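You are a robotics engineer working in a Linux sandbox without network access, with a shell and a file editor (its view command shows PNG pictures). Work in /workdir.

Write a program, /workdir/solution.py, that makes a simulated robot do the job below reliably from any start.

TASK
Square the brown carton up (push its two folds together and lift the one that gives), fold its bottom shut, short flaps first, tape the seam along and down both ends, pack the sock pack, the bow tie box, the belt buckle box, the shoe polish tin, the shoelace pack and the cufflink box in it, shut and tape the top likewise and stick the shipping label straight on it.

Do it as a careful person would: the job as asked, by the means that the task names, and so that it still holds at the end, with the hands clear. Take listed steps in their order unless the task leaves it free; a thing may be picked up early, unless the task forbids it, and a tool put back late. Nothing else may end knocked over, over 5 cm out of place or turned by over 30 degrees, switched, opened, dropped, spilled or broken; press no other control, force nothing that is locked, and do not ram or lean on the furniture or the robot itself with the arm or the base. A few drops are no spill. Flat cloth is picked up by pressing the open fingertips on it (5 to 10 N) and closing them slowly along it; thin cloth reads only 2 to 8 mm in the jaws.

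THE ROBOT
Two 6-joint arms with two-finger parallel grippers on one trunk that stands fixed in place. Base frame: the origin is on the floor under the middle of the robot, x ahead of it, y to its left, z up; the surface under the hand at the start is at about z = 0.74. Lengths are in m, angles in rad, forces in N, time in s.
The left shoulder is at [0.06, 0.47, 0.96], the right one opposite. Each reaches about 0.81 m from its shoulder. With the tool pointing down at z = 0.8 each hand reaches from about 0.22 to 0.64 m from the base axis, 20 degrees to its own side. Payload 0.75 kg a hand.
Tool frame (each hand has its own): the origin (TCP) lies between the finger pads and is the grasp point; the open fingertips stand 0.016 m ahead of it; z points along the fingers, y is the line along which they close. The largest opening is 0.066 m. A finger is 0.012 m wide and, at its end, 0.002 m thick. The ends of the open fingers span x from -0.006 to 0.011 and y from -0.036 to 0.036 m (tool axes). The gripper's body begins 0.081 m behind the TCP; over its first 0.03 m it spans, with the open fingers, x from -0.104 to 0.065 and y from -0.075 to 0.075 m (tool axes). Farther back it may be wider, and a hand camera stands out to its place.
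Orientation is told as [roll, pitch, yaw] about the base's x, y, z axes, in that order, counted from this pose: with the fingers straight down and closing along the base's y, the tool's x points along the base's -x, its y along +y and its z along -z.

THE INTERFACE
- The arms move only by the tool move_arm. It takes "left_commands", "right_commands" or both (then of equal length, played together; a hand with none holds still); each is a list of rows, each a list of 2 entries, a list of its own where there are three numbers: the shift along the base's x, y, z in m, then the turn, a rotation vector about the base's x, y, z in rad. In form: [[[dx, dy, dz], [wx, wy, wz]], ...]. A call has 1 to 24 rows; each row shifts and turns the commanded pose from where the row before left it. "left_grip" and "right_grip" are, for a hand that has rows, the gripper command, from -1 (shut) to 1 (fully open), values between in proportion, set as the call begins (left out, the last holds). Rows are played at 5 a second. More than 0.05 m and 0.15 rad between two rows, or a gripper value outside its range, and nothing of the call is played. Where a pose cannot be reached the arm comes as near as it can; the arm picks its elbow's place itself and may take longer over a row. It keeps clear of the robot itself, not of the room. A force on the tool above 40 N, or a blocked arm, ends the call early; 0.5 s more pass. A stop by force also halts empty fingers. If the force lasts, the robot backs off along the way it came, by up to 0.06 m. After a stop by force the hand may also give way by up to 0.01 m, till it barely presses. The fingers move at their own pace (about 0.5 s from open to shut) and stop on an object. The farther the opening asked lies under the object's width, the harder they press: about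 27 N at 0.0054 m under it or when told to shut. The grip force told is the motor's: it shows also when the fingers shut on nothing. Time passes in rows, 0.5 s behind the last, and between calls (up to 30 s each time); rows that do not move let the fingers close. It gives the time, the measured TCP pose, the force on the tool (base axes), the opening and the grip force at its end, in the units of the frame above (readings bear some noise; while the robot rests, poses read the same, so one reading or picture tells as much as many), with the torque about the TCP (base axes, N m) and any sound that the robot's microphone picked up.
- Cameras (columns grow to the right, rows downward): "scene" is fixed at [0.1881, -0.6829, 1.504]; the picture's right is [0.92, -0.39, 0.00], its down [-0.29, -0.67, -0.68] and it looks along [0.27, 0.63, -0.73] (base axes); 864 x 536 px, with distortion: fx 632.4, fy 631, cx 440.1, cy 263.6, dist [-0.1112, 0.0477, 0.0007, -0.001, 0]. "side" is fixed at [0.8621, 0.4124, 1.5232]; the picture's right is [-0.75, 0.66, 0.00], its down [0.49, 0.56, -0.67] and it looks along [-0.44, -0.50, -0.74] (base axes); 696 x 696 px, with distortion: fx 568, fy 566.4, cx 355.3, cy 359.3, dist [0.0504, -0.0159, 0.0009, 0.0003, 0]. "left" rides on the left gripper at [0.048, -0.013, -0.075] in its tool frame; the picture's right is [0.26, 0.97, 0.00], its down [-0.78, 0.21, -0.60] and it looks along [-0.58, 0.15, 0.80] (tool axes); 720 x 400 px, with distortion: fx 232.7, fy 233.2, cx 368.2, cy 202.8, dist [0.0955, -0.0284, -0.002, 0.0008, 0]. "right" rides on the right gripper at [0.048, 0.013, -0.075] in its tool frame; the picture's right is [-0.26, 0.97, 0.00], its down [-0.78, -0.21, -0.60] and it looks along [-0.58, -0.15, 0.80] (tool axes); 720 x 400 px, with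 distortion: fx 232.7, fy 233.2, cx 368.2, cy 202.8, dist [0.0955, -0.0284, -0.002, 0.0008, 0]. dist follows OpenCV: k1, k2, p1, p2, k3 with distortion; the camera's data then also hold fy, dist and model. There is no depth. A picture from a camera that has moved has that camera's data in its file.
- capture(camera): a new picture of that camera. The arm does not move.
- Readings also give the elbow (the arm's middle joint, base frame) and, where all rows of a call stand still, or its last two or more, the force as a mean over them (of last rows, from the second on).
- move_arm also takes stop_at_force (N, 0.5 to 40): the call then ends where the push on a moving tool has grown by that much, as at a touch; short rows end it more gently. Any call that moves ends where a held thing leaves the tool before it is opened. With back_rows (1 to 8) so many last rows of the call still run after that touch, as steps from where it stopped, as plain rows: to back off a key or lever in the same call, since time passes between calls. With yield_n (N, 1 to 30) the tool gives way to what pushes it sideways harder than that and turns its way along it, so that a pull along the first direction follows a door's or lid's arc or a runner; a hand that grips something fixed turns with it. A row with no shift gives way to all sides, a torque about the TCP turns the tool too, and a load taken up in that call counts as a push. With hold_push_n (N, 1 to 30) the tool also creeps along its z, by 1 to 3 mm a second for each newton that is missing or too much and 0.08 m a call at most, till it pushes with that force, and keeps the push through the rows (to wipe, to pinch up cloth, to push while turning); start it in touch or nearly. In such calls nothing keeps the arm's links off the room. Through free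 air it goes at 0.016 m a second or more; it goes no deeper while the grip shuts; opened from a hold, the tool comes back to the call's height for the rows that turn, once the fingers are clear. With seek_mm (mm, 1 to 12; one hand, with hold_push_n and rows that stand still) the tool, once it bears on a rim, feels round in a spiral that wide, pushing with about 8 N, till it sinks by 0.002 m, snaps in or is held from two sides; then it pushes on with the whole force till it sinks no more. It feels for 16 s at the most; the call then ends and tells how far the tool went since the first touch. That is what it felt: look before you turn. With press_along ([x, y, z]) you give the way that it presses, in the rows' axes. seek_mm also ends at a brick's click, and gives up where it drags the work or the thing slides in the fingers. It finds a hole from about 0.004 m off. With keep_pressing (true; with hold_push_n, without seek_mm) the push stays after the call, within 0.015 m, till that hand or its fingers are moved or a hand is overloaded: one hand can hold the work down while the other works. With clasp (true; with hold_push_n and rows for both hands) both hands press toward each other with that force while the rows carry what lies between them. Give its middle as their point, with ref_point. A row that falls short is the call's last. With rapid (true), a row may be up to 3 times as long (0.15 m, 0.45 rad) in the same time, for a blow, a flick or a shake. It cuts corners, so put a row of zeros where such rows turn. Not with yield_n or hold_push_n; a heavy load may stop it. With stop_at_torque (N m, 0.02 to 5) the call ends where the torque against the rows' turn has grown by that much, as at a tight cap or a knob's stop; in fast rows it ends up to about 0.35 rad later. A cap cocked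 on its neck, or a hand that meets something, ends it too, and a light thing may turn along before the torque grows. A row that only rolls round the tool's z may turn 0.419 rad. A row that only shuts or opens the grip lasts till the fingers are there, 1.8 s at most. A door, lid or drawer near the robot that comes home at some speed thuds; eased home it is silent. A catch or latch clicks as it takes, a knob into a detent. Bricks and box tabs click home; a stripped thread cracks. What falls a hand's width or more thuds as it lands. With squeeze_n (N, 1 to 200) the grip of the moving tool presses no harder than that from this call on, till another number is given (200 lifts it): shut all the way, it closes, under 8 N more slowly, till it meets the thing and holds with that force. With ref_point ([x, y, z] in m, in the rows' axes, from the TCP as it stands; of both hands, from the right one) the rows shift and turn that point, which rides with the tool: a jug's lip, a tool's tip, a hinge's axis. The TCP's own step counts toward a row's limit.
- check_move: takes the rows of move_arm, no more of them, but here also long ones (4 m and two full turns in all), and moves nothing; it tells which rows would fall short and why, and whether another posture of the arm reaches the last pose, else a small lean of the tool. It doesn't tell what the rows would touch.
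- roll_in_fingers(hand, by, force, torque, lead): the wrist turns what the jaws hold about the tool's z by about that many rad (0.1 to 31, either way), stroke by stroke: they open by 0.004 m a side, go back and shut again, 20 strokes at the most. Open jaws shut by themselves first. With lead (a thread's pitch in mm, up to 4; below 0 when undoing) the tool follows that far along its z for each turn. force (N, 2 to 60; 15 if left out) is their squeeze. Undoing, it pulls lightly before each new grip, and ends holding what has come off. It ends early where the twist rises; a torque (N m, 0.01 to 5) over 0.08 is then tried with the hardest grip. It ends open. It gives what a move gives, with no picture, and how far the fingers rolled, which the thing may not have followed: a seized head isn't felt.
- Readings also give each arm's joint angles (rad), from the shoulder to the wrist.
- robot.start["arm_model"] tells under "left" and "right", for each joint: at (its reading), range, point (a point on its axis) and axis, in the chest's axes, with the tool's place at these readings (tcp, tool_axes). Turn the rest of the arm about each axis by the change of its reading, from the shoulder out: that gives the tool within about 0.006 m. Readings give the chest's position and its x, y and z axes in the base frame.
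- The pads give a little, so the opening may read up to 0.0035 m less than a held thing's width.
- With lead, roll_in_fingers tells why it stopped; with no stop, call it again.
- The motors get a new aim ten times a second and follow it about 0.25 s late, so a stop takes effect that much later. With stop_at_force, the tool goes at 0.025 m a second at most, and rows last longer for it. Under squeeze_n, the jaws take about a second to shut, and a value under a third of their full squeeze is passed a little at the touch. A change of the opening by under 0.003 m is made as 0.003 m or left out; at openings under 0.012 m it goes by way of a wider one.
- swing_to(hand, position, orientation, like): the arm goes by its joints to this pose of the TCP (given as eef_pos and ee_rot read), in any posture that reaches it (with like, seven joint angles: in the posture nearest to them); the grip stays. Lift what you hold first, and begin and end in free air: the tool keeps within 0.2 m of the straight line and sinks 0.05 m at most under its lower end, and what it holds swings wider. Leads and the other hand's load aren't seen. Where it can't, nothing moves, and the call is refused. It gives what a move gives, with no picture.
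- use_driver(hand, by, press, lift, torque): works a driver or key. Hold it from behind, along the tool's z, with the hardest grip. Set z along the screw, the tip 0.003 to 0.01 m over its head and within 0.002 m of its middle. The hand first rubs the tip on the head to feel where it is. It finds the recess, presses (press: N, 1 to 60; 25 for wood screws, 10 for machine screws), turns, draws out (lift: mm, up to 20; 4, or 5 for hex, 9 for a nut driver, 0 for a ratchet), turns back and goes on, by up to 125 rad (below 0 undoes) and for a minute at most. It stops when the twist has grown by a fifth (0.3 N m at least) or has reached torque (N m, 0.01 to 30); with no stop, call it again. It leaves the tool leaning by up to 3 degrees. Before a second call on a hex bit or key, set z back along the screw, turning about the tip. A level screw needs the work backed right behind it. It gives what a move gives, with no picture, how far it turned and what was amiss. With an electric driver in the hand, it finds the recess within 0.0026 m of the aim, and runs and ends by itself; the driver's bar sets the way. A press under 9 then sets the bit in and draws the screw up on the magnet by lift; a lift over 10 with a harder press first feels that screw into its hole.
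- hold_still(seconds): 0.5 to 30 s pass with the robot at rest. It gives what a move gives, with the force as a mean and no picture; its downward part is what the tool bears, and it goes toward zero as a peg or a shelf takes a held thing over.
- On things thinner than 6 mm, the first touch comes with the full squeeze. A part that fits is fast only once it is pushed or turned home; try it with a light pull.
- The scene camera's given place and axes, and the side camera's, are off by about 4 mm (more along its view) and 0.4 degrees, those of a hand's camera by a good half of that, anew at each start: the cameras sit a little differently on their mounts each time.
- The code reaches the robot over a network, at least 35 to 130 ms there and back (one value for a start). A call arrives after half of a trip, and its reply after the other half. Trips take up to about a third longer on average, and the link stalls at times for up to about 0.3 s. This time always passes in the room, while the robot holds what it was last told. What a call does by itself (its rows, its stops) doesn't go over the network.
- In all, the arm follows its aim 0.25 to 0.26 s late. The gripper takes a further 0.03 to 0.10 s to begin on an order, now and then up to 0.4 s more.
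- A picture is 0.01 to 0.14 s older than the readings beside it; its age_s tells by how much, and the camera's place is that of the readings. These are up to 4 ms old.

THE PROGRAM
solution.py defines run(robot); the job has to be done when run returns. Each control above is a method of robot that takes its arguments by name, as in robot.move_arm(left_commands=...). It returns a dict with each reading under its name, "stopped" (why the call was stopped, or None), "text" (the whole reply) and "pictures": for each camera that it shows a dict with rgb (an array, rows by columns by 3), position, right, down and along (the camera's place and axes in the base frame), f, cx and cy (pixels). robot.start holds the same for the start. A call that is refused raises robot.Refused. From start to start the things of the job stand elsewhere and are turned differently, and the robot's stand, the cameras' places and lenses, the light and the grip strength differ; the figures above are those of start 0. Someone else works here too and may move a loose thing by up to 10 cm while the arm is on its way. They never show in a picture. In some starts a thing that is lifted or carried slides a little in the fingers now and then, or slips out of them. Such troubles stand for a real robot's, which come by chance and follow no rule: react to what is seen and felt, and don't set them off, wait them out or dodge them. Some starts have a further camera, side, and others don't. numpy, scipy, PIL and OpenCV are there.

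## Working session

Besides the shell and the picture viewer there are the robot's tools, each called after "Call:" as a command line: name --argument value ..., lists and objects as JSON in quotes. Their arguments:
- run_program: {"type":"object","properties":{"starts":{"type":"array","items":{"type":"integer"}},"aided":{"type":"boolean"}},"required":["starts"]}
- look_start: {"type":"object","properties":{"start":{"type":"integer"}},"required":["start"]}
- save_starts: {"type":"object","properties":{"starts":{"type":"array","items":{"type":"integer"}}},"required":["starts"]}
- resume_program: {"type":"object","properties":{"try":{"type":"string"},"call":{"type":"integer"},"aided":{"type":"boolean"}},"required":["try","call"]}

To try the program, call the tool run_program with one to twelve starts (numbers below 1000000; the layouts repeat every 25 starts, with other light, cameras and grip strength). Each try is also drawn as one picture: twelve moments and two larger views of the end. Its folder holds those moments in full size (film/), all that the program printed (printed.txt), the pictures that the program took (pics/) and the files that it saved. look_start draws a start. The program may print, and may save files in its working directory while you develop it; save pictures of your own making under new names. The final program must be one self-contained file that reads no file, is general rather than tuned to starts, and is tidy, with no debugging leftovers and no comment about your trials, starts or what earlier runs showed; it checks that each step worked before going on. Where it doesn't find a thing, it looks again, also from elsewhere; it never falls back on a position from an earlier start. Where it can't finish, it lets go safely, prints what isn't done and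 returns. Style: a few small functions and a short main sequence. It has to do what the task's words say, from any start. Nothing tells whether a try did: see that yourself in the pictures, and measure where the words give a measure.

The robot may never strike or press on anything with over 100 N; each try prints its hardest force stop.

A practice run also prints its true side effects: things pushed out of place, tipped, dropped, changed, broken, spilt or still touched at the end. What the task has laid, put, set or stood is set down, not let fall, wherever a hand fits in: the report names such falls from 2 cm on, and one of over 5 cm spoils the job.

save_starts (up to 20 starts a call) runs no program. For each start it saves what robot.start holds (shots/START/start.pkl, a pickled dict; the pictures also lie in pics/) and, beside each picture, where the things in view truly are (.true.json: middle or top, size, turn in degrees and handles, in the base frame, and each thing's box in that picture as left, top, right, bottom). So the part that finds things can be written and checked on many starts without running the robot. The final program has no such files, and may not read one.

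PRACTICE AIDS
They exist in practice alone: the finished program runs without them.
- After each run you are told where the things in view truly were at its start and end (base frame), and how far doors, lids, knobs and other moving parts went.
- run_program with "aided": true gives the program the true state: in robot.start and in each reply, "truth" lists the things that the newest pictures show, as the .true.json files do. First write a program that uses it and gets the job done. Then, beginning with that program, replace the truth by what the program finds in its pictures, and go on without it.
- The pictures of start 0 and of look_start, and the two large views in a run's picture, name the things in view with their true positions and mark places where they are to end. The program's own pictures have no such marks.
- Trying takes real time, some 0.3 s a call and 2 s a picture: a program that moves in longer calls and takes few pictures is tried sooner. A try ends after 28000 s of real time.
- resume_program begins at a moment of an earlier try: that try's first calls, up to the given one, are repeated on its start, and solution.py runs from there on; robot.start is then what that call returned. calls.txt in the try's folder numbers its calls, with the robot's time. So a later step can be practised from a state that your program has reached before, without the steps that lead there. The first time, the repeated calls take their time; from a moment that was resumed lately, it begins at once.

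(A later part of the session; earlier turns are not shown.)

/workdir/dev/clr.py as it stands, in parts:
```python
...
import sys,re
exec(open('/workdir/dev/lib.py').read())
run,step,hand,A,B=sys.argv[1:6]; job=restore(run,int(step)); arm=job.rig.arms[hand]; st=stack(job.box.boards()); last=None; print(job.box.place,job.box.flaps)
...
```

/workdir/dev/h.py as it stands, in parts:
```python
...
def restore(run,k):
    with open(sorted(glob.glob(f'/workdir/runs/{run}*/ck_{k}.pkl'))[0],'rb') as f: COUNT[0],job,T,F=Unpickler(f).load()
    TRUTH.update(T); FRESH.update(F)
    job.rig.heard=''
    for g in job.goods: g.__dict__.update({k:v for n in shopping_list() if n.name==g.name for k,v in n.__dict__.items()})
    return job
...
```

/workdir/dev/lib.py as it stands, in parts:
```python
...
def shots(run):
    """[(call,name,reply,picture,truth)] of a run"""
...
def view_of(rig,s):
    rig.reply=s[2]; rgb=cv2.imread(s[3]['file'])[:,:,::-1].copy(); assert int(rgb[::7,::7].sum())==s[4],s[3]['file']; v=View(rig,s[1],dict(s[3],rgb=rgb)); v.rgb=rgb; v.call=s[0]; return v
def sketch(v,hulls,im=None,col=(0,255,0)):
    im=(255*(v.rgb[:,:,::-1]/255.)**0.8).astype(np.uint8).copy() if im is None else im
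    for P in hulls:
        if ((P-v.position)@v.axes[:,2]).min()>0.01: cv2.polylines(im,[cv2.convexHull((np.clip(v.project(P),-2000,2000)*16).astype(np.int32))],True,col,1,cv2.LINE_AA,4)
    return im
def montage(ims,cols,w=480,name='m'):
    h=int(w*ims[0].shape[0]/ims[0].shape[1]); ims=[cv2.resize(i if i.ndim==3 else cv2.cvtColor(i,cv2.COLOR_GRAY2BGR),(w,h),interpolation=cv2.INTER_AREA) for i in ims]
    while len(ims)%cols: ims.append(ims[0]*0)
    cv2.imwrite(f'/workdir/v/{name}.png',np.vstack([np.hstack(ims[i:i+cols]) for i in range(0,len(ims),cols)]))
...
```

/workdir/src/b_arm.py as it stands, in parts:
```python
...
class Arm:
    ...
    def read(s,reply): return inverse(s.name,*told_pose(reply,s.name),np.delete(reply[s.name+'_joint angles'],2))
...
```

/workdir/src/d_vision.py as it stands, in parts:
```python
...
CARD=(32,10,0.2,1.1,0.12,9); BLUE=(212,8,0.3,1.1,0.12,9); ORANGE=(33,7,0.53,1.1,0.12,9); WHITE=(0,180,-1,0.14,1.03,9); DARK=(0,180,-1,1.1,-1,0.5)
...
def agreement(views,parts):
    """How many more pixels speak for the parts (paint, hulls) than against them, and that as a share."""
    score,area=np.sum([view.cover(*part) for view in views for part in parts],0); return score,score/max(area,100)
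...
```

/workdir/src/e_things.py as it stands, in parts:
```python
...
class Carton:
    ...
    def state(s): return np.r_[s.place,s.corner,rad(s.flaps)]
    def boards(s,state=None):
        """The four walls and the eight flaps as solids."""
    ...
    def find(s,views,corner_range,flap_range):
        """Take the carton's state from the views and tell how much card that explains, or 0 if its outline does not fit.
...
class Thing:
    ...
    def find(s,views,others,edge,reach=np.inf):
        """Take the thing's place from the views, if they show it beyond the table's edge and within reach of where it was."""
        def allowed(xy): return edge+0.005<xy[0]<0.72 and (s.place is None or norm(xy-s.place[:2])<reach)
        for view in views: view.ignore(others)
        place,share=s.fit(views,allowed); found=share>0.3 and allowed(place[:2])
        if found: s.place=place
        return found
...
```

```bash
cd /workdir && cat src/e_things.py src/f_survey.py; grep '^##' runs/085_start92/log.txt | cut -c1-220 | sed -n '/STEP 3\|step 3/,$p' | head -80
```

```text
SECTION='The things of the job'
LONG=0.24; SHORT=0.17; TALL=0.106; FLAP=0.085; BOARD=0.0035; FLAT=rad(2.2)
class Carton:
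    """The carton, lying on a long wall or upright. Its place is that of the middle of its walls; its flaps are those at the
    end to be worked on, in degrees inward, and at the other end they stand straight until that end is sealed."""
    def __init__(s,place,upright=False,sealed=False,corner=np.pi/2):
        s.place=np.array(place,float); s.upright=upright; s.sealed=sealed; s.corner=corner; s.flaps=np.zeros(4)
    def rim(s): return TALL+(BOARD if s.sealed else FLAP+0.001)
    def at(s,point,M=np.eye(3)):
        """A pose given from the middle of the upper rim, with x across the seam and y along it."""
        K=rz(s.place[2]); return spot(s.place,s.rim())+K@point,K@M
    def state(s): return np.r_[s.place,s.corner,rad(s.flaps)]
    def boards(s,state=None):
        """The four walls and the eight flaps as solids."""
        state=s.state() if state is None else state; K=rz(state[2])@ry(s.upright*np.pi/2); across=np.array([0,-np.cos(state[3]),np.sin(state[3])])*SHORT/2
        middle=spot(state,s.rim()-TALL/2 if s.upright else BOARD+across[2]); folds=[-across-Y*LONG/2,-across+Y*LONG/2,across+Y*LONG/2,across-Y*LONG/2]; boards=[]
        for k in range(4):
            a,b=folds[k],folds[(k+1)%4]; along=unit(b-a); inward=np.cross(X,along); wall=(a+b-inward*BOARD)/2; half=TALL/2-k%2*0.004
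            boards.append((wall,X,along,[half,norm(b-a)/2,BOARD/2]))
            for end,angle in ((-1,state[4+k]),(1,s.sealed*np.pi/2)):
                out=end*X*np.cos(angle)+inward*np.sin(angle); boards.append((wall+end*half*X+out*FLAP/2,out,along,[FLAP/2,norm(b-a)/2-0.002-k%2*0.001,BOARD/2]))
        return [(middle+K@centre,K@np.column_stack([x,y,np.cross(x,y)]),np.array(half)) for centre,x,y,half in boards]
    def find(s,views,corner_range,flap_range):
        """Take the carton's state from the views and tell how much card that explains, or 0 if its outline does not fit.
        The ranges tell by how many degrees its folds may have changed."""
        def parts(x): return [(CARD,list(map(corners,s.boards(np.r_[x,s.state()[len(x):]]))))]
        n=4 if corner_range>10 else 3
        guesses=[s.state()[:n]]+[np.r_[*s.place[:2],heading,s.corner][:n] for heading in s.place[2]+rad([-40,-20,20,40])]
        guesses+=[np.r_[xy,guess[2:]] for guess in guesses for view in views for xy in view.blobs(CARD,s.boards()[3][0][2]-TABLE,0.012,0.3)]
        for view in views: view.ignore([])
        state=np.r_[match(views,parts,guesses,[0.015,0.015,0.1,0.2][:n],1)[0],s.state()[n:]]
        for k in range(4,8):
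            changes=np.arange(-1,1.1,0.25)*rad(flap_range); scores=[agreement(views,parts(state+np.eye(8)[k]*change))[0]-300*abs(change) for change in changes]
            state[k]+=changes[np.argmax(scores)]
        sigma=np.r_[0.02,0.02,0.1,rad([min(corner_range,8)]+[min(flap_range,8)]*4)]; state,share=fit_outline(state,sigma,lambda x:(s.boards(x),views),(20,12,7,4,3))
        if share<0.5: return 0
        s.place,s.corner,s.flaps=state[:3],state[3],np.degrees(state[4:]); return max(agreement(views,parts(state))[0],1)
class Thing:
    """Something that lies on the table and is known by the paints of its parts."""
    place=None; level=0
    def frame(s,place=None):
        place=s.place if place is None else place; return spot(place,s.level),rz(place[2])
    def at(s,place,level=0):
        """The thing as it would be at another place, on the table or on something that high."""
        other=copy.copy(s); other.place=place; other.level=level; return other
    def top(s): return spot(s.place,s.level+s.patch[1])
    def solids(s):
        p,K=s.frame(); return [(p+K@middle,K,half) for middle,_,half in s.blocks]
    def painted(s,place):
        p,K=s.frame(place); return [(paint,[p+points@K.T],weight) for paint,points,weight in s.parts]
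    def fit(s,views,allowed):
        """The place that fits the views best, among the allowed ones, and how well."""
        paint,height,least,most=s.patch; height+=s.level; spots={tuple((xy/0.02).round()):xy for view in views for xy in view.blobs(paint,height,least,most) if allowed(xy)}
        spots=sorted(spots.values(),key=lambda xy:-agreement(views,[(paint,[drum(spot(xy,height),0.016,0)])])[0])[:4]
        guesses=[(*xy,heading) for xy in spots for heading in s.headings]+([] if s.place is None else [s.place])
        if not guesses: return None,0
        place,_=match(views,s.painted,guesses,[0.005,0.005,0.1]); return match(views,s.painted,[place]+[(*place[:2],heading) for heading in s.headings],[0.003,0.003,0.1])
    def find(s,views,others,edge,reach=np.inf):
        """Take the thing's place from the views, if they show it beyond the table's edge and within reach of where it was."""
        def allowed(xy): return edge+0.005<xy[0]<0.72 and (s.place is None or norm(xy-s.place[:2])<reach)
        for view in views: view.ignore(others)
        place,share=s.fit(views,allowed); found=share>0.3 and allowed(place[:2])
        if found: s.place=place
        return found
class Gun(Thing):
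    """The tape gun. Its place is that of its roll, with x along the handle to the front; `roller` is from there."""
    name='tape gun'; home=None; patch=BLUE,0.053,0.001,0.008; headings=np.arange(0,6.2,0.26); roller=np.array([0.103,-0.059,0.029])
    handle=corners(block([-0.192,-0.036,0.013],[-0.062,-0.014,0.045])); roll=drum(Z*0.029,0.0535,0.024); hub=drum(Z*0.053,0.037,0.001)
    parts=[(BLUE,handle,1),(ORANGE,roll,1),(ORANGE,hub,-1),(BLUE,hub,1)]
    blocks=[block([-x,-y,0],[x,y,0.056]) for x,y in ((0.054,0.022),(0.04,0.04),(0.022,0.054))]+[block([-0.195,-0.04,0],[-0.04,-0.01,0.047]),block([0.03,-0.072,0],[0.115,-0.03,0.058])]
class Label(Thing):
    """The label on its feeder. Its place is that of its middle, with x pointing away from its free end."""
    name='label'; skew=None; size=np.array([0.114,0.076]); height=0.075; patch=WHITE,height,0.002,0.012; headings=np.arange(0,6.2,0.35)
    blocks=[block([-0.034,-0.059,0],[0.086,0.059,height]),block([*-size/2,height-0.001],[*size/2,height+0.001])]
    parts=[(DARK,corners(blocks[0]),1),(DARK,corners(blocks[1]),-1),(LIGHT,corners(blocks[1]),1)]
class Good(Thing):
    """One of the things to pack, with the stack (row) that it goes on and how far the hand tilts to get it there."""
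    def __init__(s,name,paint,size,row,tilt):
        s.name=name; s.paint=paint; s.row=row; s.tilt=rad(tilt); s.round='tin' in name; s.lay(size)
    def lay(s,size):
        """Take the thing to lie with this length, width and height."""
        s.size=np.array(size); s.blocks=[(Z*size[2]/2,np.eye(3),s.size/2)]; s.patch=s.paint,size[2],size[0]*size[1]/8,0.012
        hull=drum(Z*size[2]/2,size[0]/2,size[2]/2) if s.round else corners(s.blocks[0])
        s.parts=[(s.paint,hull[1::2]*[0.75,0.52,1] if s.paint==PRINT else hull,1)]
        s.headings=[0] if s.round else np.arange(0,3.1,0.26)
    def fit(s,views,allowed):
        place,share=super().fit(views,allowed); return s.by_outline(views,place) if s.paint==PRINT and share>0.2 else place,share
    def by_outline(s,views,place):
        """The place close by at which the top is brighter than what shows beside it, along most of its outline."""
        rim=np.array([np.roll([side,along],axis) for axis in (0,1) for side in (-1,1) for along in np.linspace(-0.85,0.85,8)])
        places=place+np.mgrid[-0.012:0.013:0.002,-0.012:0.013:0.002,0:3.14:0.06].reshape(3,-1).T; turned=np.exp(1j*places[:,2:]); score=0
        def ring(out):
            xy=places[:,:2]@[[1],[1j]]+turned*((rim*s.size[:2]/2+out*np.trunc(rim))@[1,1j]); return np.column_stack([xy.real.ravel(),xy.imag.ravel(),np.full(xy.size,TABLE+s.level+s.size[2])])
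        rings=ring(-0.0015),ring(0.0015)
        for view in sorted(views,key=lambda view:agreement([view],s.painted(place)))[-4:]:
            inside,outside=(view.sample(np.log(view.colour()[:,:,1]),points) for points in rings); score+=ramp(inside-outside,0,0.06).reshape(len(places),-1).sum(1)
        return places[np.argmax(score)]
    def take_width(s,width):
        """If the jaws have found it as wide as it should be high, it has tipped on to its side."""
        if abs(width-s.size[2])<0.004 and not s.round: s.lay(s.size[[0,2,1]])
def shopping_list():
    """The goods in the order in which they build two low stacks."""
    return [Good('bow tie box',(0,10,0.3,0.9,0.15,9),[0.085,0.048,0.026],-1,15),Good('sock pack',(186,12,0.22,0.9,0.15,9),[0.085,0.05,0.038],1,14),
            Good('shoelace pack',(47,6,0.42,1.1,0.3,9),[0.075,0.034,0.02],-1,11),Good('belt buckle box',PRINT,[0.056,0.05,0.024],1,8),
            Good('cufflink box',(225,8,0.28,0.9,0.15,9),[0.05,0.044,0.03],-1,6),Good('shoe polish tin',(135,22,0.18,0.9,0.1,9),[0.053,0.053,0.022],1,5)]
SECTION='Finding one\'s bearings'
ARM_SIGMA=np.array([.015,.015,.015,.05,.05,.04]+[.008]*6+[.002]*3+[.004]*3); SCENE_SIGMA=np.array([.005]*3+[.006]*3)
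ALL_ROUND=[(0.10,0,0.33,0),(0.12,0.1,0.28,1.3),(0.22,0.12,0.24,0.3),(0.26,0,0.22,0),(0.22,-0.12,0.24,-0.3),(0.12,-0.1,0.28,-1.3),(0,0,0.27,-2.2)]
SPYING=[(0.04,0.06,0.32,0),(0.06,-0.06,0.32,1.2)]
GRID=np.moveaxis(np.mgrid[0.2:0.699:0.005,-0.7:0.699:0.005,TABLE+0.002:TABLE+0.1:0.02],0,-1)
class Job:
    """The robot and what it knows about the table."""
    def __init__(s,robot):
        s.rig=Rig(robot); s.box=None; s.gun=None; s.label=None; s.goods=[]; s.packed=[]; s.carried=None; s.clutter=[]
    def around(s,*but):
        """Everything on the table as solids, but for some things."""
        things=[thing for thing in (s.gun,s.label,*s.goods) if thing and thing.place is not None and thing not in but]
        return s.clutter+[solid for thing in things for solid in thing.solids()]+(s.box.boards() if s.box and s.box not in but else [])
    def large(s,but):
        """The solids that may hide a thing or be taken for it."""
        return s.box.boards()+[solid for thing in (s.gun,s.label) if thing.place is not None and thing is not but for solid in thing.solids()]
    def look_at_box(s,corner_range=4,flap_range=10,hands=SIDE,or_else=()):
        """Find the carton again, if need be from more sides, as it is thought to be or else in one of some other states."""
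        target=spot(s.box.place,s.box.rim()*0.7 if s.box.upright else 0.08*np.sin(s.box.corner)); views=[]; boxes=[s.box,*or_else]
        for stands in ([(0.27,0.12,0.25,0),(0.27,-0.12,0.25,0)],[(0.18,0,0.33,0),(0.35,0,0.2,0)]):
            for hand in hands: views+=look(s.rig,s.rig.arms[hand],target,stands,s.around()); s.park(s.rig.arms[hand])
            views.append(s.rig.shoot('scene')); scores=[box.find(views,corner_range,flap_range) for box in boxes]
            if any(scores): s.box=boxes[np.argmax(scores)]; return
            corner_range*=3; flap_range*=2
        raise Trouble('the carton does not look as it should')
    def box_moved(s):
        """Whether the carton, seen from where the hands are, has been moved since it was last looked at; notes its new place."""
        box=copy.deepcopy(s.box); moved=box.find([s.rig.shoot(name) for name in ('scene',*SIDE)],0.1,0.1) and norm((box.place-s.box.place)*[1,1,0.15])>0.014
        if moved: s.box.place=box.place
        return moved
    def check_box(s):
        if s.box_moved(): raise Trouble('the carton has been moved')
    def look_for(s,thing,arm,from_above=False):
        """Find a thing again from where the hand is, and failing that from further places; tells how far it has moved."""
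        before=thing.place; views=look(s.rig,arm,thing.top(),SPYING,s.around()) if from_above else [s.rig.shoot(arm.name)]; views.append(s.rig.shoot('scene'))
        for k,shift in enumerate(((0,0),(0,0.15),(0,-0.15),(-0.1,0),(0.1,0),(0,0.3),(0,-0.3),(0,0))):
            if thing.find(views,s.large(thing),s.edge,0.14 if k<2 else 1): return norm(thing.place[:2]-before[:2])
            views+=look(s.rig,arm,spot(before[:2]+shift),SPYING,s.around())
        raise Trouble(f'the {thing.name} is lost')
    def park(s,*arms):
        for arm in arms or s.rig.arms.values(): travel(s.rig,arm,PARK,s.around())
def find_flat(views):
    """The flat carton's rough place."""
    def parts(x): return [(CARD,[corners((spot(x,0.005),rz(x[2]),[TALL/2+FLAP,(LONG+SHORT)/2,0.001]))])]
    guesses=[(*xy,heading) for view in views for xy in view.blobs(CARD,0,0.02,0.2) for heading in rad([-60,-30,0,30,60,90])]
    place,share=match(views,parts,guesses,[0.02,0.02,0.1])
    if share<0.5: return None
    return Carton([*place[:2],wrap(place[2],np.pi)],corner=FLAT)
def calibrate(rig,box,views):
    """Find the errors of both arms and of the cameras, and the flat carton's place, from its outline in all the views."""
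    share_of={'left':slice(3,21),'right':slice(21,39),'scene':slice(39,45)}
    def model(x): return box.boards(np.r_[x[:3],FLAT,np.zeros(4)]),[view.correct(x[share_of[view.name]]) for view in views]
    x,share=fit_outline(np.r_[box.place,np.zeros(42)],np.r_[0.02,0.02,0.05,ARM_SIGMA,ARM_SIGMA,SCENE_SIGMA],model,(35,20,8,4,3))
    if share>0.6: box.place=x[:3]; rig.left.errors,rig.right.errors,rig.scene_errors=(x[part] for part in share_of.values())
    return share>0.6
def get_bearings(job):
    rig=job.rig; views=[View(rig,name,rig.reply['pictures'][name]) for name in ('scene',*SIDE)]; job.park()
    for attempt in range(3):
        views+=[rig.shoot('scene')]; box=find_flat(views); middle=spot(box.place if box else (0.45,0.15-0.3*attempt)); views=[]
        for arm in (rig.right,rig.left): views+=look(rig,arm,middle,ALL_ROUND,[]); job.park(arm)
        views+=[rig.shoot('scene')]
        if box and calibrate(rig,box,views): job.box=box; return views
    raise Trouble('the flat carton was not found')
def look_over(job):
    rig=job.rig; views=[]
    for arm,targets in ((rig.right,[(0.5,-0.55)]),(rig.left,[(0.38,0),(0.58,0.05),(0.58,0.25),(0.38,0.2),(0.38,0.4),(0.58,0.45)])):
        for target in targets: views+=look(rig,arm,spot(target),SPYING,job.around())
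        job.park(arm)
    return views
def survey(job):
    views=get_bearings(job); views+=look_over(job); take_stock(job,views)
def take_stock(job,views):
    heights=carve(views); job.edge=GRID[np.argmax((heights[:,40:-40]==0).mean(1)>0.3),0,0,0]; job.gun,job.label,job.goods=Gun(),Label(),shopping_list()
    for thing in (job.gun,job.label,*job.goods):
        if not thing.find(views,job.large(thing),job.edge): raise Trouble(f'the {thing.name} was not found')
    map_clutter(job,heights)
def carve(views):
    """For each spot of the grid, the height up to which no two views show the bare table through it."""
    points=GRID.reshape(-1,3); votes=0
    for view in views:
        _,saturation,value=view.hsv(); votes+=view.sees(points)&(view.sample(((saturation<0.13)&(value>0.6)).astype(np.float32),points)>0.9)
    return 0.02*np.cumprod(votes.reshape(GRID.shape[:3])<2,axis=2).sum(2)
def map_clutter(job,heights):
    """Whatever else stands on the table, as blocks."""
    floor=GRID[:,:,0].reshape(-1,3); job.clutter=[]; heights[GRID[:,:,0,0]<job.edge+0.01]=0
    for middle,M,half in job.around(): heights[gaps(np.column_stack([floor,np.full(len(floor),0.014)]),stack([(spot(middle),M,half)])).reshape(heights.shape)<0]=0
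    tiles=(heights*ndimage.binary_opening(heights>0,np.ones((2,2)))).reshape(50,2,140,2).max((1,3))
    while tiles.any():
        i,j=np.argwhere(tiles)[0]; height=tiles[i,j]; wide=np.argmin(np.append(tiles[i,j:]==height,False)); deep=np.argmin(np.append((tiles[i:,j:j+wide]==height).all(1),False))
        low=np.array([0.1975+0.01*i,-0.7025+0.01*j,TABLE]); job.clutter.append(block(low,low+[0.01*deep,0.01*wide,height])); tiles[i:i+deep,j:j+wide]=0
## STEP 3 spread the bottom flaps at call 206 523s
## 211 box 83144 U 0.85 2s [ 0.384 -0.146] 5.9 c89 [ 0  0  1 -1] ERR [ 7 -6  0] -0.1 | ([0.291, -0.148, 0.879], -84.0, 90) wall 90 bot 0 -0 0 0 top 1 . . 0
## 211 moved False
## 245 box 187772 U 0.89 2s [ 0.386 -0.073] 54.7 c87 [-16  -2 -19   0] ERR [ 6 -4  0] -0.3 | ([0.327, -0.137, 0.879], -35.0, 90) wall 88 bot -17 -0 -19 0 top 0 -0 . .
## STEP 4 fold the bottom shut at call 245 575s
## 256 box 85096 U 0.65 2s [ 0.385 -0.073] 54.2 c87 [-16  -2 -19   0] ERR [ 5 -4  0] -0.8 | ([0.327, -0.137, 0.879], -35.0, 90) wall 88 bot -17 -0 -19 0 top 0 -0 0 0
## 256 moved False
## 279 fold None 2s
## 293 box 175862 U 0.87 2s [ 0.387 -0.071] 57.0 c87 [-16  92 -20  96] ERR [ 6 -5  0] -0.0 | ([0.33, -0.137, 0.879], -33.0, 90) wall 88 bot -17 100 -19 100 top 0 -0 . 0
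## 300 box 156624 U 0.71 2s [ 0.386 -0.071] 56.7 c87 [-16  92 -20  96] ERR [ 5 -4  0] -0.3 | ([0.33, -0.137, 0.879], -33.0, 90) wall 88 bot -17 100 -19 100 top 0 -0 . 0
## 300 moved False
## 318 fold None 2s
## 331 box 148570 U 0.69 2s [ 0.384 -0.069] 56.7 c89 [53 92 16 36] ERR [ 6 -5  0] -0.3 | ([0.329, -0.136, 0.879], -33.0, 90) wall 90 bot 52 93 52 97 top 2 . . .
## TROUBLE 331 Unreachable('the right hand cannot reach [ 0.39 -0.06  1.  ]') do>shut_flaps>set_up>carry_and_spread>travel>posture>posture>solve
## 347 box 147907 U 0.76 2s [ 0.383 -0.069] 56.7 c89 [53 80 52 49] ERR [ 6 -5  0] -0.3 | ([0.329, -0.136, 0.879], -33.0, 90) wall 90 bot 52 93 52 97 top 2 -0 . .
## TROUBLE 347 Unreachable('the right hand cannot reach [ 0.39 -0.06  1.  ]') do>shut_flaps>set_up>carry_and_spread>travel>posture>posture>solve
## 361 box 147766 U 0.77 2s [ 0.383 -0.069] 56.7 c89 [53 80 52 71] ERR [ 6 -5  0] -0.3 | ([0.329, -0.136, 0.879], -33.0, 90) wall 90 bot 52 93 52 97 top 2 -0 . .
## TROUBLE 361 Unreachable('the right hand cannot reach [ 0.39 -0.06  1.  ]') do>shut_flaps>set_up>carry_and_spread>travel>posture>posture>solve
## 375 box 148130 U 0.80 2s [ 0.383 -0.069] 56.6 c89 [53 80 52 71] ERR [ 6 -5  0] -0.4 | ([0.329, -0.136, 0.879], -33.0, 90) wall 90 bot 52 93 52 97 top 2 -0 . .
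## FAILED 4 fold the bottom shut Unreachable('the right hand cannot reach [ 0.39 -0.06  1.  ]') 
## TROUBLE 378 Unreachable('the right hand cannot reach [ 0.39 -0.06  1.  ]') run>do>shut_flaps>set_up>carry_and_spread>travel>posture>posture>solve
```

```bash
cd /workdir && cat src/d_vision.py; cat dev/lib.py
```

```text
SECTION='Seeing'
NOTE="Paints: hue and its spread (degrees), then the ranges of saturation and of brightness against the table's."
CARD=(32,10,0.2,1.1,0.12,9); BLUE=(212,8,0.3,1.1,0.12,9); ORANGE=(33,7,0.53,1.1,0.12,9); WHITE=(0,180,-1,0.14,1.03,9); DARK=(0,180,-1,1.1,-1,0.5)
LIGHT=(0,180,-1,0.2,0.7,9); PRINT='grey print on a light ground'
def table_grey(rgb):
    """The colour that the grey table has in a picture."""
    some=cv2.GaussianBlur(rgb,(0,0),0.7)[::4,::4].reshape(-1,3)+2.; red,green,blue=np.log(some).T
    grey=some[(np.abs(red-blue-0.08)<0.25)&(np.abs(red+blue-2*green)<0.16)&(some[:,1]>70)]
    return np.float32(np.median(grey[grey[:,1]>=np.percentile(grey[:,1],60)],0) if len(grey)>100 else [150,146,137])
class View:
    """A picture, and where its camera was once the errors of the arm and of the mount are allowed for."""
    def __init__(s,rig,name,picture):
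        s.name=name; s.rgb=picture['rgb']; s.grey=table_grey(s.rgb); s.size=np.array(s.rgb.shape[1::-1]); s.maps={}
        s.focus=np.array([picture['f'],picture.get('fy',picture['f'])]); s.centre=np.array([picture['cx'],picture['cy']]); s.dist=np.array(picture.get('dist',[0]*5),float)
        s.mount=np.array(picture['position']),tool(picture['along'],np.array(picture['down'])); s.arm=rig.arms.get(name)
        if s.arm: p,M=told_pose(rig.reply,name); s.q=s.arm.read(rig.reply); s.mount=(s.mount[0]-p)@M,M.T@s.mount[1]
        s.correct(s.arm.errors if s.arm else rig.scene_errors); s.ignore([])
    def correct(s,errors):
        p,M=s.arm.pose(s.q,errors) if s.arm else (np.zeros(3),np.eye(3))
        s.position=p+M@(s.mount[0]+errors[-6:-3]); s.axes=M@rv(errors[-3:])@s.mount[1]; return s
    def project(s,points):
        local=(np.atleast_2d(points)-s.position)@s.axes; x,y=local[:,:2].T/local[:,2]; k1,k2,p1,p2,k3=s.dist; r=np.minimum(x*x+y*y,3); g=1+k1*r+k2*r*r+k3*r**3
        return np.column_stack([x*g+2*p1*x*y+p2*(r+2*x*x),y*g+p1*(r+2*y*y)+2*p2*x*y])*s.focus+s.centre
    def sees(s,points):
        ahead=(points-s.position)@s.axes[:,2]>0.02; return ahead&(np.abs(s.project(points)-s.size/2)<s.size/2-4).all(1)
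    def rays(s,pixels):
        flat=((pixels-s.centre)/s.focus).reshape(-1,1,2); flat=cv2.undistortPointsIter(flat,np.eye(3),s.dist,None,None,(3,30,1e-8))[:,0]
        return np.column_stack([flat,np.ones(len(flat))])@s.axes.T
    def sample(s,picture,points): return ndimage.map_coordinates(picture,s.project(points).T[::-1],order=1)
    def colour(s): return (cv2.GaussianBlur(s.rgb.astype(np.float32),(0,0),0.7)+2)/s.grey
    def hsv(s):
        """Hue, saturation, and brightness against that of the table near by."""
        hue,saturation,value=cv2.split(cv2.cvtColor(s.colour(),cv2.COLOR_RGB2HSV)); grey=((saturation<0.12)&(value>0.55))[::4,::4]; coarse=value[::4,::4]; level=1
        for limit in (0.45,0.2,0.12,0.08):
            weight=np.float32(grey&(np.abs(coarse/level-1)<limit)); level=(ndimage.gaussian_filter(weight*coarse,14)+0.01)/(ndimage.gaussian_filter(weight,14)+0.01)
        return hue,saturation,value/cv2.resize(level,value.shape[::-1])
    def likeness(s,paint):
        """How much each pixel speaks for (up to 100) or against (down to -100) a paint; the dark robot and gleams say nothing."""
        if paint not in s.maps:
            hue,saturation,value=s.hsv()
            def disc(size): return cv2.getStructuringElement(cv2.MORPH_ELLIPSE,[2*round(size*s.focus[0]/max(s.position[2]-TABLE,0.1)/2)+3]*2)
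            def closed(picture,size): return cv2.morphologyEx(picture,cv2.MORPH_CLOSE,disc(size))
            if paint==PRINT:
                ground=closed(value,0.005); plain=cv2.erode(ramp(saturation,0.2,0.14)*ramp(value,0.25,0.35),np.ones((5,5)))
                ink=(ground-value)*ramp(ground,0.8,0.9)*plain; like=closed(ramp(ink/np.maximum(cv2.dilate(ink,disc(0.03)),0.2),0.25,0.45),0.021)
            else:
                shade,spread,pale,deep,dim,bright=paint; like=ramp(np.abs(wrap(hue-shade,360)),spread+5,spread)*ramp(np.minimum(value-dim,bright-value),-0.03,0.03)
                like=closed(like*ramp(np.minimum(saturation-pale,deep-saturation),-0.05,0.05),0.003)
            mute=((value<0.42)|(value>0.7)&ndimage.binary_fill_holes(like>0.5))*ramp(saturation,0.35,0.25)
            s.maps=dict(list(s.maps.items())[-1:]); s.maps[paint]=np.int8(100*(like-(1-like)*(1-mute)))
        return s.maps[paint]
    def card_edges(s):
        """A map whose steps are the carton's outline, and where the robot hides that outline."""
        if 'edges' not in s.maps:
            colour=s.colour(); red,green,blue=cv2.split(np.log(colour)); value=colour.max(2)
            card=ramp(red-blue,0.1,0.4)*ramp(np.abs(green-0.6*red-0.4*blue),0.22,0.14); dark=((value<0.42)&(card<0.6))|(value<0.16)
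            s.maps['edges']=np.uint8(255*np.maximum(card,ramp(value,0.55,0.25))),cv2.dilate(cv2.morphologyEx(dark.astype(np.uint8),cv2.MORPH_OPEN,np.ones((7,7))),np.ones((5,5)))
        return s.maps['edges']
    def mask(s,hulls):
        """The picture of some convex hulls, and the slices of the whole picture that it covers."""
        shapes=[np.clip(s.project(points),-2000,2000) for points in hulls if ((points-s.position)@s.axes[:,2]).min()>0.01] or [np.full((3,2),-9.)]
        low=np.clip(np.vstack(shapes).min(0).astype(int)-1,0,s.size-1); high=np.clip(np.vstack(shapes).max(0).astype(int)+3,low+1,s.size); mask=np.zeros((high-low)[::-1],np.uint8)
        for shape in shapes: cv2.fillConvexPoly(mask,cv2.convexHull(((shape-low)*16).astype(np.int32)),255,cv2.LINE_AA,4)
        return mask/np.float32(255),np.s_[low[1]:high[1],low[0]:high[0]]
    def ignore(s,solids):
        """From now on, leave out the pixels in which these solids show."""
        mask,window=s.mask(map(corners,solids)); s.heed=np.ones(s.size[::-1],bool); s.heed[window]=mask<0.5
    def blobs(s,paint,height,least,most):
        """Where the patches of a paint with an area between least and most lie, if they are that high above the table."""
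        _,_,stats,middles=cv2.connectedComponentsWithStats((s.likeness(paint)*s.heed>20).astype(np.uint8))
        rays=s.rays(np.nan_to_num(middles)); depth=(TABLE+height-s.position[2])/rays[:,2]; points=s.position+rays*depth[:,None]; area=stats[:,4]*(depth/s.focus[0])**2
        return list(points[(depth>0)&(area>least)&(area<most)&(points[:,0]>0.2)&(points[:,0]<0.8)&(np.abs(points[:,1])<0.75),:2][:20])
    def cover(s,paint,hulls,weight=1):
        """Sum of a paint's likeness over the picture of some convex hulls, and the area of that picture; a weight of -1 cuts a hole."""
        mask,window=s.mask(hulls); like=s.likeness(paint)[window]*s.heed[window]*mask; return weight*like.sum()/100,weight*np.abs(like).sum()/100
def drum(middle,radius,half): return np.array([[radius*np.cos(a),radius*np.sin(a),z] for a in np.arange(24)*np.pi/12 for z in (-half,half)])+middle
def agreement(views,parts):
    """How many more pixels speak for the parts (paint, hulls) than against them, and that as a share."""
    score,area=np.sum([view.cover(*part) for view in views for part in parts],0); return score,score/max(area,100)
def match(views,model,guesses,steps,keep=2):
    """The parameters near the best guesses at which a model's parts fit the views best, and how well they fit the clearest views."""
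    def cost(x): return -agreement(views,model(x))[0]
    found=[minimize(cost,x,method='Nelder-Mead',options=dict(initial_simplex=np.vstack([x,x+np.diag(steps)]),xatol=0.04*min(steps),fatol=5,maxfev=60*len(x))) for x in sorted(map(np.array,guesses),key=cost)[:keep]]
    if not found: return None,-1
    x=min(found,key=lambda result:result.fun).x; return x,agreement(sorted(views,key=lambda view:agreement([view],model(x)))[-4:],model(x))[1]
def struck(view,pixels,solids):
    """Whether the rays through some pixels meet any of the solids."""
    rays=view.rays(pixels); hit=np.zeros(len(rays),bool)
    for middle,M,half in solids:
        way=rays@M+1e-12; start=(view.position-middle)@M; enter=((-np.sign(way)*half-start)/way).max(1)
        hit|=(enter>0)&(enter<((np.sign(way)*half-start)/way).min(1))
    return hit
def points_on(solids,which,local):
    middles,axes,_=stack(solids); return middles[which]+np.einsum('nij,nj->ni',axes[which],local)
def outline(view,solids):
    """Points on the outline of some boards: which board, where on it, the pixel, and the outward normal."""
    samples=[]
    for k,(_,_,half) in enumerate(solids):
        for axis in (0,1):
            shares=np.linspace(-1,1,int(half[axis]/0.004)+2)[1:-1]
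            samples+=[[k,*half*np.insert([a,b],axis,share),axis] for a in (-1.,1.) for b in (-1,1) for share in shares]
    samples=np.array(samples); samples=samples[view.sees(points_on(solids,samples[:,0].astype(int),samples[:,1:4]))]; which,local=samples[:,0].astype(int),samples[:,1:4]
    if not len(which): return which,local,np.zeros((0,2)),np.zeros((0,2))
    pixels=view.project(points_on(solids,which,local)); along=view.project(points_on(solids,which,local+0.001*np.eye(3)[samples[:,4].astype(int)]))-pixels
    normals=along[:,::-1]*[1,-1]/(norm(along)[:,None]+1e-9); ahead,behind=(struck(view,pixels+side*normals,solids) for side in (0.3,-0.3))
    normals[ahead]*=-1; keep=(ahead!=behind)&~struck(view,pixels+4*normals,solids)
    return which[keep],local[keep],pixels[keep],normals[keep]
def seek_edges(view,pixels,normals,reach):
    """For each pixel: whether it is in sight, whether the card ends within reach along its normal, and where."""
    steps=np.arange(-reach-4,reach+5); line=(pixels[:,None]+steps[None,:,None]*normals[:,None]).transpose(2,0,1)[::-1]; card,hidden=view.card_edges()
    card=ndimage.map_coordinates(card,line,float,order=1,mode='nearest')/255; hidden=ndimage.map_coordinates(hidden,line,order=0,cval=1)
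    fall=ndimage.correlate1d(card,[.25]*4+[0]+[-.25]*4)[:,4:-4]*(1-ndimage.maximum_filter1d(hidden,9)[:,4:-4]); best=(fall-0.25*np.abs(steps[4:-4])/reach).argmax(1)
    weight=np.maximum(-np.diff(card),0)*(np.abs(steps[:-1]+0.5-steps[best+4,None])<2.6); offset=weight@(steps[:-1]+0.5)/(weight.sum(1)+1e-6)
    return hidden[:,reach+4]==0,(fall[np.arange(len(best)),best]>0.5)&(weight.sum(1)>0.3),pixels+offset[:,None]*normals
def fit_outline(guess,sigma,model,reaches):
    """Fit a model, which gives boards and views, to the card's outline; also tells the share of the outline that agrees."""
    x=guess
    for reach in reaches:
        solids,views=model(x); found=[]; in_sight=0
        for view in views:
            which,local,pixels,normals=outline(view,solids); seen,there,edges=seek_edges(view,pixels,normals,reach)
            found.append((which[there],local[there],edges[there],normals[there])); in_sight+=seen.sum()
        def misses(x):
            solids,views=model(x)
            return np.concatenate([((view.project(points_on(solids,which,local))-edges)*normals).sum(1) for view,(which,local,edges,normals) in zip(views,found)])
        def cost(x):
            miss=misses(x)/max(reach/4,0.8); return np.r_[0.5*np.sign(miss)*np.sqrt(np.log1p(miss**2)),(x-guess)/sigma]
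        x=least_squares(cost,x,x_scale=sigma,max_nfev=12).x
    return x,(np.abs(misses(x))<2).sum()/max(in_sight,50)
def view_pose(arm,target,eye,roll):
    """Tool pose whose camera, at the eye, has the target a little above the fingers."""
    M=tool(target-eye,np.cross(Z,target-shoulder(arm.name)))@rz(roll)@ry(0.3); return eye-M@[0.048,0.013*SIDE[arm.name],-0.075],M
def look(rig,arm,target,stands,solids):
    """Views of a target from some stands (back, aside, above, roll), moved along the line of sight where need be."""
    ahead=unit((target-shoulder(arm.name))*[1,1,0]); views=[]
    for back,aside,above,roll in stands:
        for more in (0,0.04,-0.04,0.08,-0.08,0.12,-0.12,0.16,0.2,0.25,0.3,0.35):
            eye=np.minimum(target-ahead*(back+more)+np.cross(Z,ahead)*aside+Z*above,[0.54,1,2])
            try:
                q=arm.solve(view_pose(arm,target,eye,roll),WRISTS[0])
                if q[2]>0.8 and min(gaps(body(arm,q),stack(ROOM+solids)).min(),own_room(body(arm,q))+0.012)>0.02: travel(rig,arm,q,solids); views.append(rig.shoot(arm.name)); break
            except Unreachable: continue
    return views
import glob,os,json,pickle,sys
os.makedirs('/tmp/off',exist_ok=True); os.chdir('/tmp/off')
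for f in sorted(glob.glob('/workdir/src/*.py')): exec(compile(open(f).read(),f,'exec'))
RESUME=None; SNAP=''; exec(open('/workdir/dev/h.py').read()); os.chdir('/workdir')
class Start:
    class Refused(Exception): pass
    def __init__(s,k): s.start=pickle.load(open(f'/workdir/shots/{k}/start.pkl','rb'))
def truth0(k):
    T={}
    for f in glob.glob(f'/workdir/shots/{k}/pics/*.true.json'):
        for t in json.load(open(f))['things']: T[t['name']]=t
    return T
def shots(run):
    """[(call,name,reply,picture,truth)] of a run"""
    d=sorted(glob.glob(f'/workdir/runs/{run}*'))[-1]; out=[]; f=open(d+'/shots.pkl','rb'); pics={}
    for p in sorted(glob.glob(d+'/pics/*.png')): pics.setdefault(p.split('_')[-1][:-4],[]).append(p)
    while True:
        try: out.append(pickle.load(f))
        except EOFError: break
    cache=d+'/sums.pkl'
    if os.path.exists(cache): sums=pickle.load(open(cache,'rb'))
    else:
        sums={(n,int(cv2.imread(p)[::7,::7].sum())):p for n in pics for p in pics[n]}; pickle.dump(sums,open(cache,'wb'))
    for s in out: s[3]['file']=sums.get((s[1],s[4]))
    out=[s for s in out if s[3]['file']]
    return out
def view_of(rig,s):
    rig.reply=s[2]; rgb=cv2.imread(s[3]['file'])[:,:,::-1].copy(); assert int(rgb[::7,::7].sum())==s[4],s[3]['file']; v=View(rig,s[1],dict(s[3],rgb=rgb)); v.rgb=rgb; v.call=s[0]; return v
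def sketch(v,hulls,im=None,col=(0,255,0)):
    im=(255*(v.rgb[:,:,::-1]/255.)**0.8).astype(np.uint8).copy() if im is None else im
    for P in hulls:
        if ((P-v.position)@v.axes[:,2]).min()>0.01: cv2.polylines(im,[cv2.convexHull((np.clip(v.project(P),-2000,2000)*16).astype(np.int32))],True,col,1,cv2.LINE_AA,4)
    return im
def montage(ims,cols,w=480,name='m'):
    h=int(w*ims[0].shape[0]/ims[0].shape[1]); ims=[cv2.resize(i if i.ndim==3 else cv2.cvtColor(i,cv2.COLOR_GRAY2BGR),(w,h),interpolation=cv2.INTER_AREA) for i in ims]
    while len(ims)%cols: ims.append(ims[0]*0)
    cv2.imwrite(f'/workdir/v/{name}.png',np.vstack([np.hstack(ims[i:i+cols]) for i in range(0,len(ims),cols)]))
def plan_view(job,extra=(),res=0.0016):
    im=np.full((int(0.56/res),int(1.4/res),3),255,np.uint8); px=lambda P:np.column_stack([(0.7-P[:,1])/res,(0.74-P[:,0])/res]).astype(np.int32)
    for b in job.clutter: g=int(230-(b[0][2]+b[2][2]-TABLE)*2000); cv2.fillConvexPoly(im,cv2.convexHull(px(corners(b))),(g,g,g))
    for b in job.around()[len(job.clutter):]: cv2.polylines(im,[cv2.convexHull(px(corners(b)))],True,(0,0,255),1)
    for b in extra: cv2.polylines(im,[cv2.convexHull(px(corners(b)))],True,(255,0,0),1)
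    cv2.polylines(im,[px(np.array([[job.edge,-1,0],[job.edge,1,0]]))],False,(0,160,0),1); return im
```

```bash
cd /workdir && cat dev/h.py | head -90; cat > /tmp/t1.py <<'E'
exec(open('/workdir/dev/lib.py').read())
job=restore('085_start92',4); S=shots('085_start92'); S=[s for s in S if 318<s[0]<=331]; print([(s[0],s[1]) for s in S])
V=[view_of(job.rig,s) for s in S]; box=job.box; box.place=np.array([0.386,-0.071,rad(56.7)]); box.corner=rad(87); box.flaps=np.array([52,92,52,96.])
def parts(x): return [(CARD,list(map(corners,box.boards(x))))]
for k in range(4,8):
    print(k,[int(agreement(V,parts(box.state()+np.eye(8)[k]*rad(c)))[0]) for c in np.arange(-60,61,15)])
print(box.find(V,4,60),box.flaps)
montage([sketch(v,list(map(corners,box.boards()))) for v in V],3,560)
E
python3 /tmp/t1.py
```

```text
# ---- dev harness
import sys, os, pickle, json, glob, time, traceback
LOG=open('log.txt','w'); np.set_printoptions(precision=3,suppress=True,linewidth=220); deg=np.degrees
def log(*a): print(*a,file=LOG); LOG.flush()
TRUTH={}; FRESH={}; COUNT=[0]; _call=Rig.call
def _logged(s,name,**kw):
    try: r=_call(s,name,**kw)
    except s.robot.Refused as e: COUNT[0]+=1; log(COUNT[0],'!! refused',name,str(e)[:150]); raise
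    COUNT[0]+=1
    for t in r.get('truth',[]): TRUTH[t['name']]=t; FRESH[t['name']]=COUNT[0]
    for h,a in s.arms.items():
        if h+'_commands' in kw or kw.get('hand')==h:
            q=a.read(r); p,M=a.pose(q); p0,M0=a.pose()
            log(COUNT[0],name[0],h[0],'at',p,'err',np.round((p-p0)*1000).astype(int),'rot',np.round(turn_of(M@M0.T)*1000).astype(int),'push',np.round(a.push,1),'w',r[h+'_width'],'q',np.round(q,2),'F',r[h+'_force'])
    extra=[l for l in r['text'].split('\n') if l and not l.startswith(('left_','right_','chest','clock','left joints allow','right joints allow','stops so far'))]
    if extra==['heard: rip']: log('   rip')
    elif extra: log('   !!',COUNT[0],str(extra)[:200])
    return r
Rig.call=_logged
def now(n): return TRUTH[n] if n in TRUTH and COUNT[0]-FRESH[n]<25 else None
def true_box():
    f=lambda *ns:' '.join(('%.0f'%now('brown carton '+n)['now'] if now('brown carton '+n) else '.') for n in ns); c=now('brown carton'); W=('front','left','back','right')
    return f"{c and (c['centre'],c['yaw'],c['tilt'])} wall {f('right wall')} bot {f(*[w+' bottom flap' for w in W])} top {f(*[w+' top flap' for w in W])}"
def watch(name,after,owner=None):
    f=getattr(owner,name) if owner else globals().get(name)
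    if f is None: return
    def g(*a,**k):
        t=time.process_time(); out=f(*a,**k)
        try: after(out,time.process_time()-t,*a,**k)
        except Exception as e: log('## watch failed',name,repr(e))
        return out
    setattr(owner,name,g) if owner else globals().__setitem__(name,g)
SHARE=[0]
watch('fit_outline',lambda out,t,*a:SHARE.__setitem__(0,out[1]))
def box_error(box):
    c=now('brown carton')
    if not c: return ''
    m=min((b[0] for b in box.boards()[::6]),key=lambda m:norm(m-c['centre'])); return f"ERR {np.round((m-c['centre'])*1000).astype(int)} {wrap(deg(box.place[2])-c['yaw']-90,180):.1f}"
watch('find',lambda out,t,box,views,*a:log('##',COUNT[0],'box',int(out),'U' if box.upright else 'L',f'{SHARE[0]:.2f} {t:.0f}s',box.place[:2],f'{deg(box.place[2]):.1f} c{deg(box.corner):.0f}',np.round(box.flaps).astype(int),box_error(box),'|',true_box()),Carton)
watch('calibrate',lambda out,t,rig,box,views:log('##',COUNT[0],'cal',out,f'{SHARE[0]:.2f} {t:.0f}s n={len(views)}',box.place,box_error(box),'\n',*[f'{np.round(e*1000).astype(int)}\n' for e in (rig.left.errors,rig.right.errors,rig.scene_errors)]))
if os.path.exists('/workdir/dev/h2.py'): exec(open('/workdir/dev/h2.py').read())
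class Pickler(pickle.Pickler):
    def persistent_id(s,o):
        if isinstance(o,type) and o.__name__ in globals() and globals()[o.__name__] is o and o.__name__!='Rotation': return o.__name__
class Unpickler(pickle.Unpickler):
    def persistent_load(s,n): return globals()[n]
def checkpoint(job,k):
    rig=job.rig; robot,reply=rig.robot,rig.reply; rig.robot=None; rig.reply={a:b for a,b in reply.items() if a!='pictures'}; views=job.__dict__.pop('views',None)
    with open(f'ck_{k}.pkl','wb') as f: Pickler(f).dump((COUNT[0],job,TRUTH,FRESH))
    rig.robot,rig.reply=robot,reply
def restore(run,k):
    with open(sorted(glob.glob(f'/workdir/runs/{run}*/ck_{k}.pkl'))[0],'rb') as f: COUNT[0],job,T,F=Unpickler(f).load()
    TRUTH.update(T); FRESH.update(F)
    job.rig.heard=''
    for g in job.goods: g.__dict__.update({k:v for n in shopping_list() if n.name==g.name for k,v in n.__dict__.items()})
    return job
_shoot=Rig.shoot; SHOTS=[]
def _kept(s,name):
    r=s.robot.capture(camera=name); COUNT[0]+=1; log(COUNT[0],'capture',name); c=r['pictures'][name]
    for t in r.get('truth',[]): TRUTH[t['name']]=t; FRESH[t['name']]=COUNT[0]
    with open('shots.pkl','ab') as f: pickle.dump((COUNT[0],name,{k:w for k,w in s.reply.items() if k not in('pictures','text','truth')},{k:w for k,w in c.items() if k!='rgb'},int(c['rgb'][::7,::7].sum()),r.get('truth',[])),f)
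    return View(s,name,c)
Rig.shoot=_kept
_play=Rig.play
def _snapped(s,**paths):
    out=_play(s,**paths); f=sys._getframe(1); names=[]
    while f: names.append(f.f_code.co_name); f=f.f_back
    if SNAP and SNAP.split(':')[0] in names and not {'travel','look_at_box','look_for'}&set(names):
        for cam in (SNAP.split(':')[1:] or ['scene']): s.shoot(cam)
        log('#t',COUNT[0],true_box())
    return out
Rig.play=_snapped
def run(robot):
    first=0
    if RESUME: job=restore(*RESUME); job.rig.robot=robot; first=RESUME[1]
    else: job=Job(robot)
    t0=time.time()
    for k in range(first,min(len(STEPS),STOP)):
        name,step=STEPS[k]; checkpoint(job,k); log('## STEP',k,name,'at call',COUNT[0],f'{time.time()-t0:.0f}s')
        try: do(job,step)
        except Exception as e:
            log('## FAILED',k,name,repr(e),'\n',''.join(traceback.format_exc().splitlines(True)[-14:])); print('FAILED',k,name,repr(e)); checkpoint(job,'fail')
            if 'dry' in os.getcwd(): raise
            for n in ('scene','left','right'): job.rig.shoot(n)
            withdraw(job); return
    checkpoint(job,k+1); STOP>50 and withdraw(job); log('## END at call',COUNT[0],f'{time.time()-t0:.0f}s'); print('done',k)
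[(320, 'left'), (322, 'left'), (326, 'right'), (328, 'right'), (331, 'scene')]
4 [132278, 136350, 140604, 143151, 145623, 143801, 142473, 141817, 141791]
5 [142576, 143622, 144867, 145547, 145623, 145623, 145017, 143111, 142940]
6 [144647, 146634, 147576, 146833, 145623, 143503, 143212, 142952, 142927]
7 [145708, 145806, 145628, 145623, 145623, 145622, 145620, 145618, 145615]
148870.22 [53.472 92.    24.653 35.794]
```

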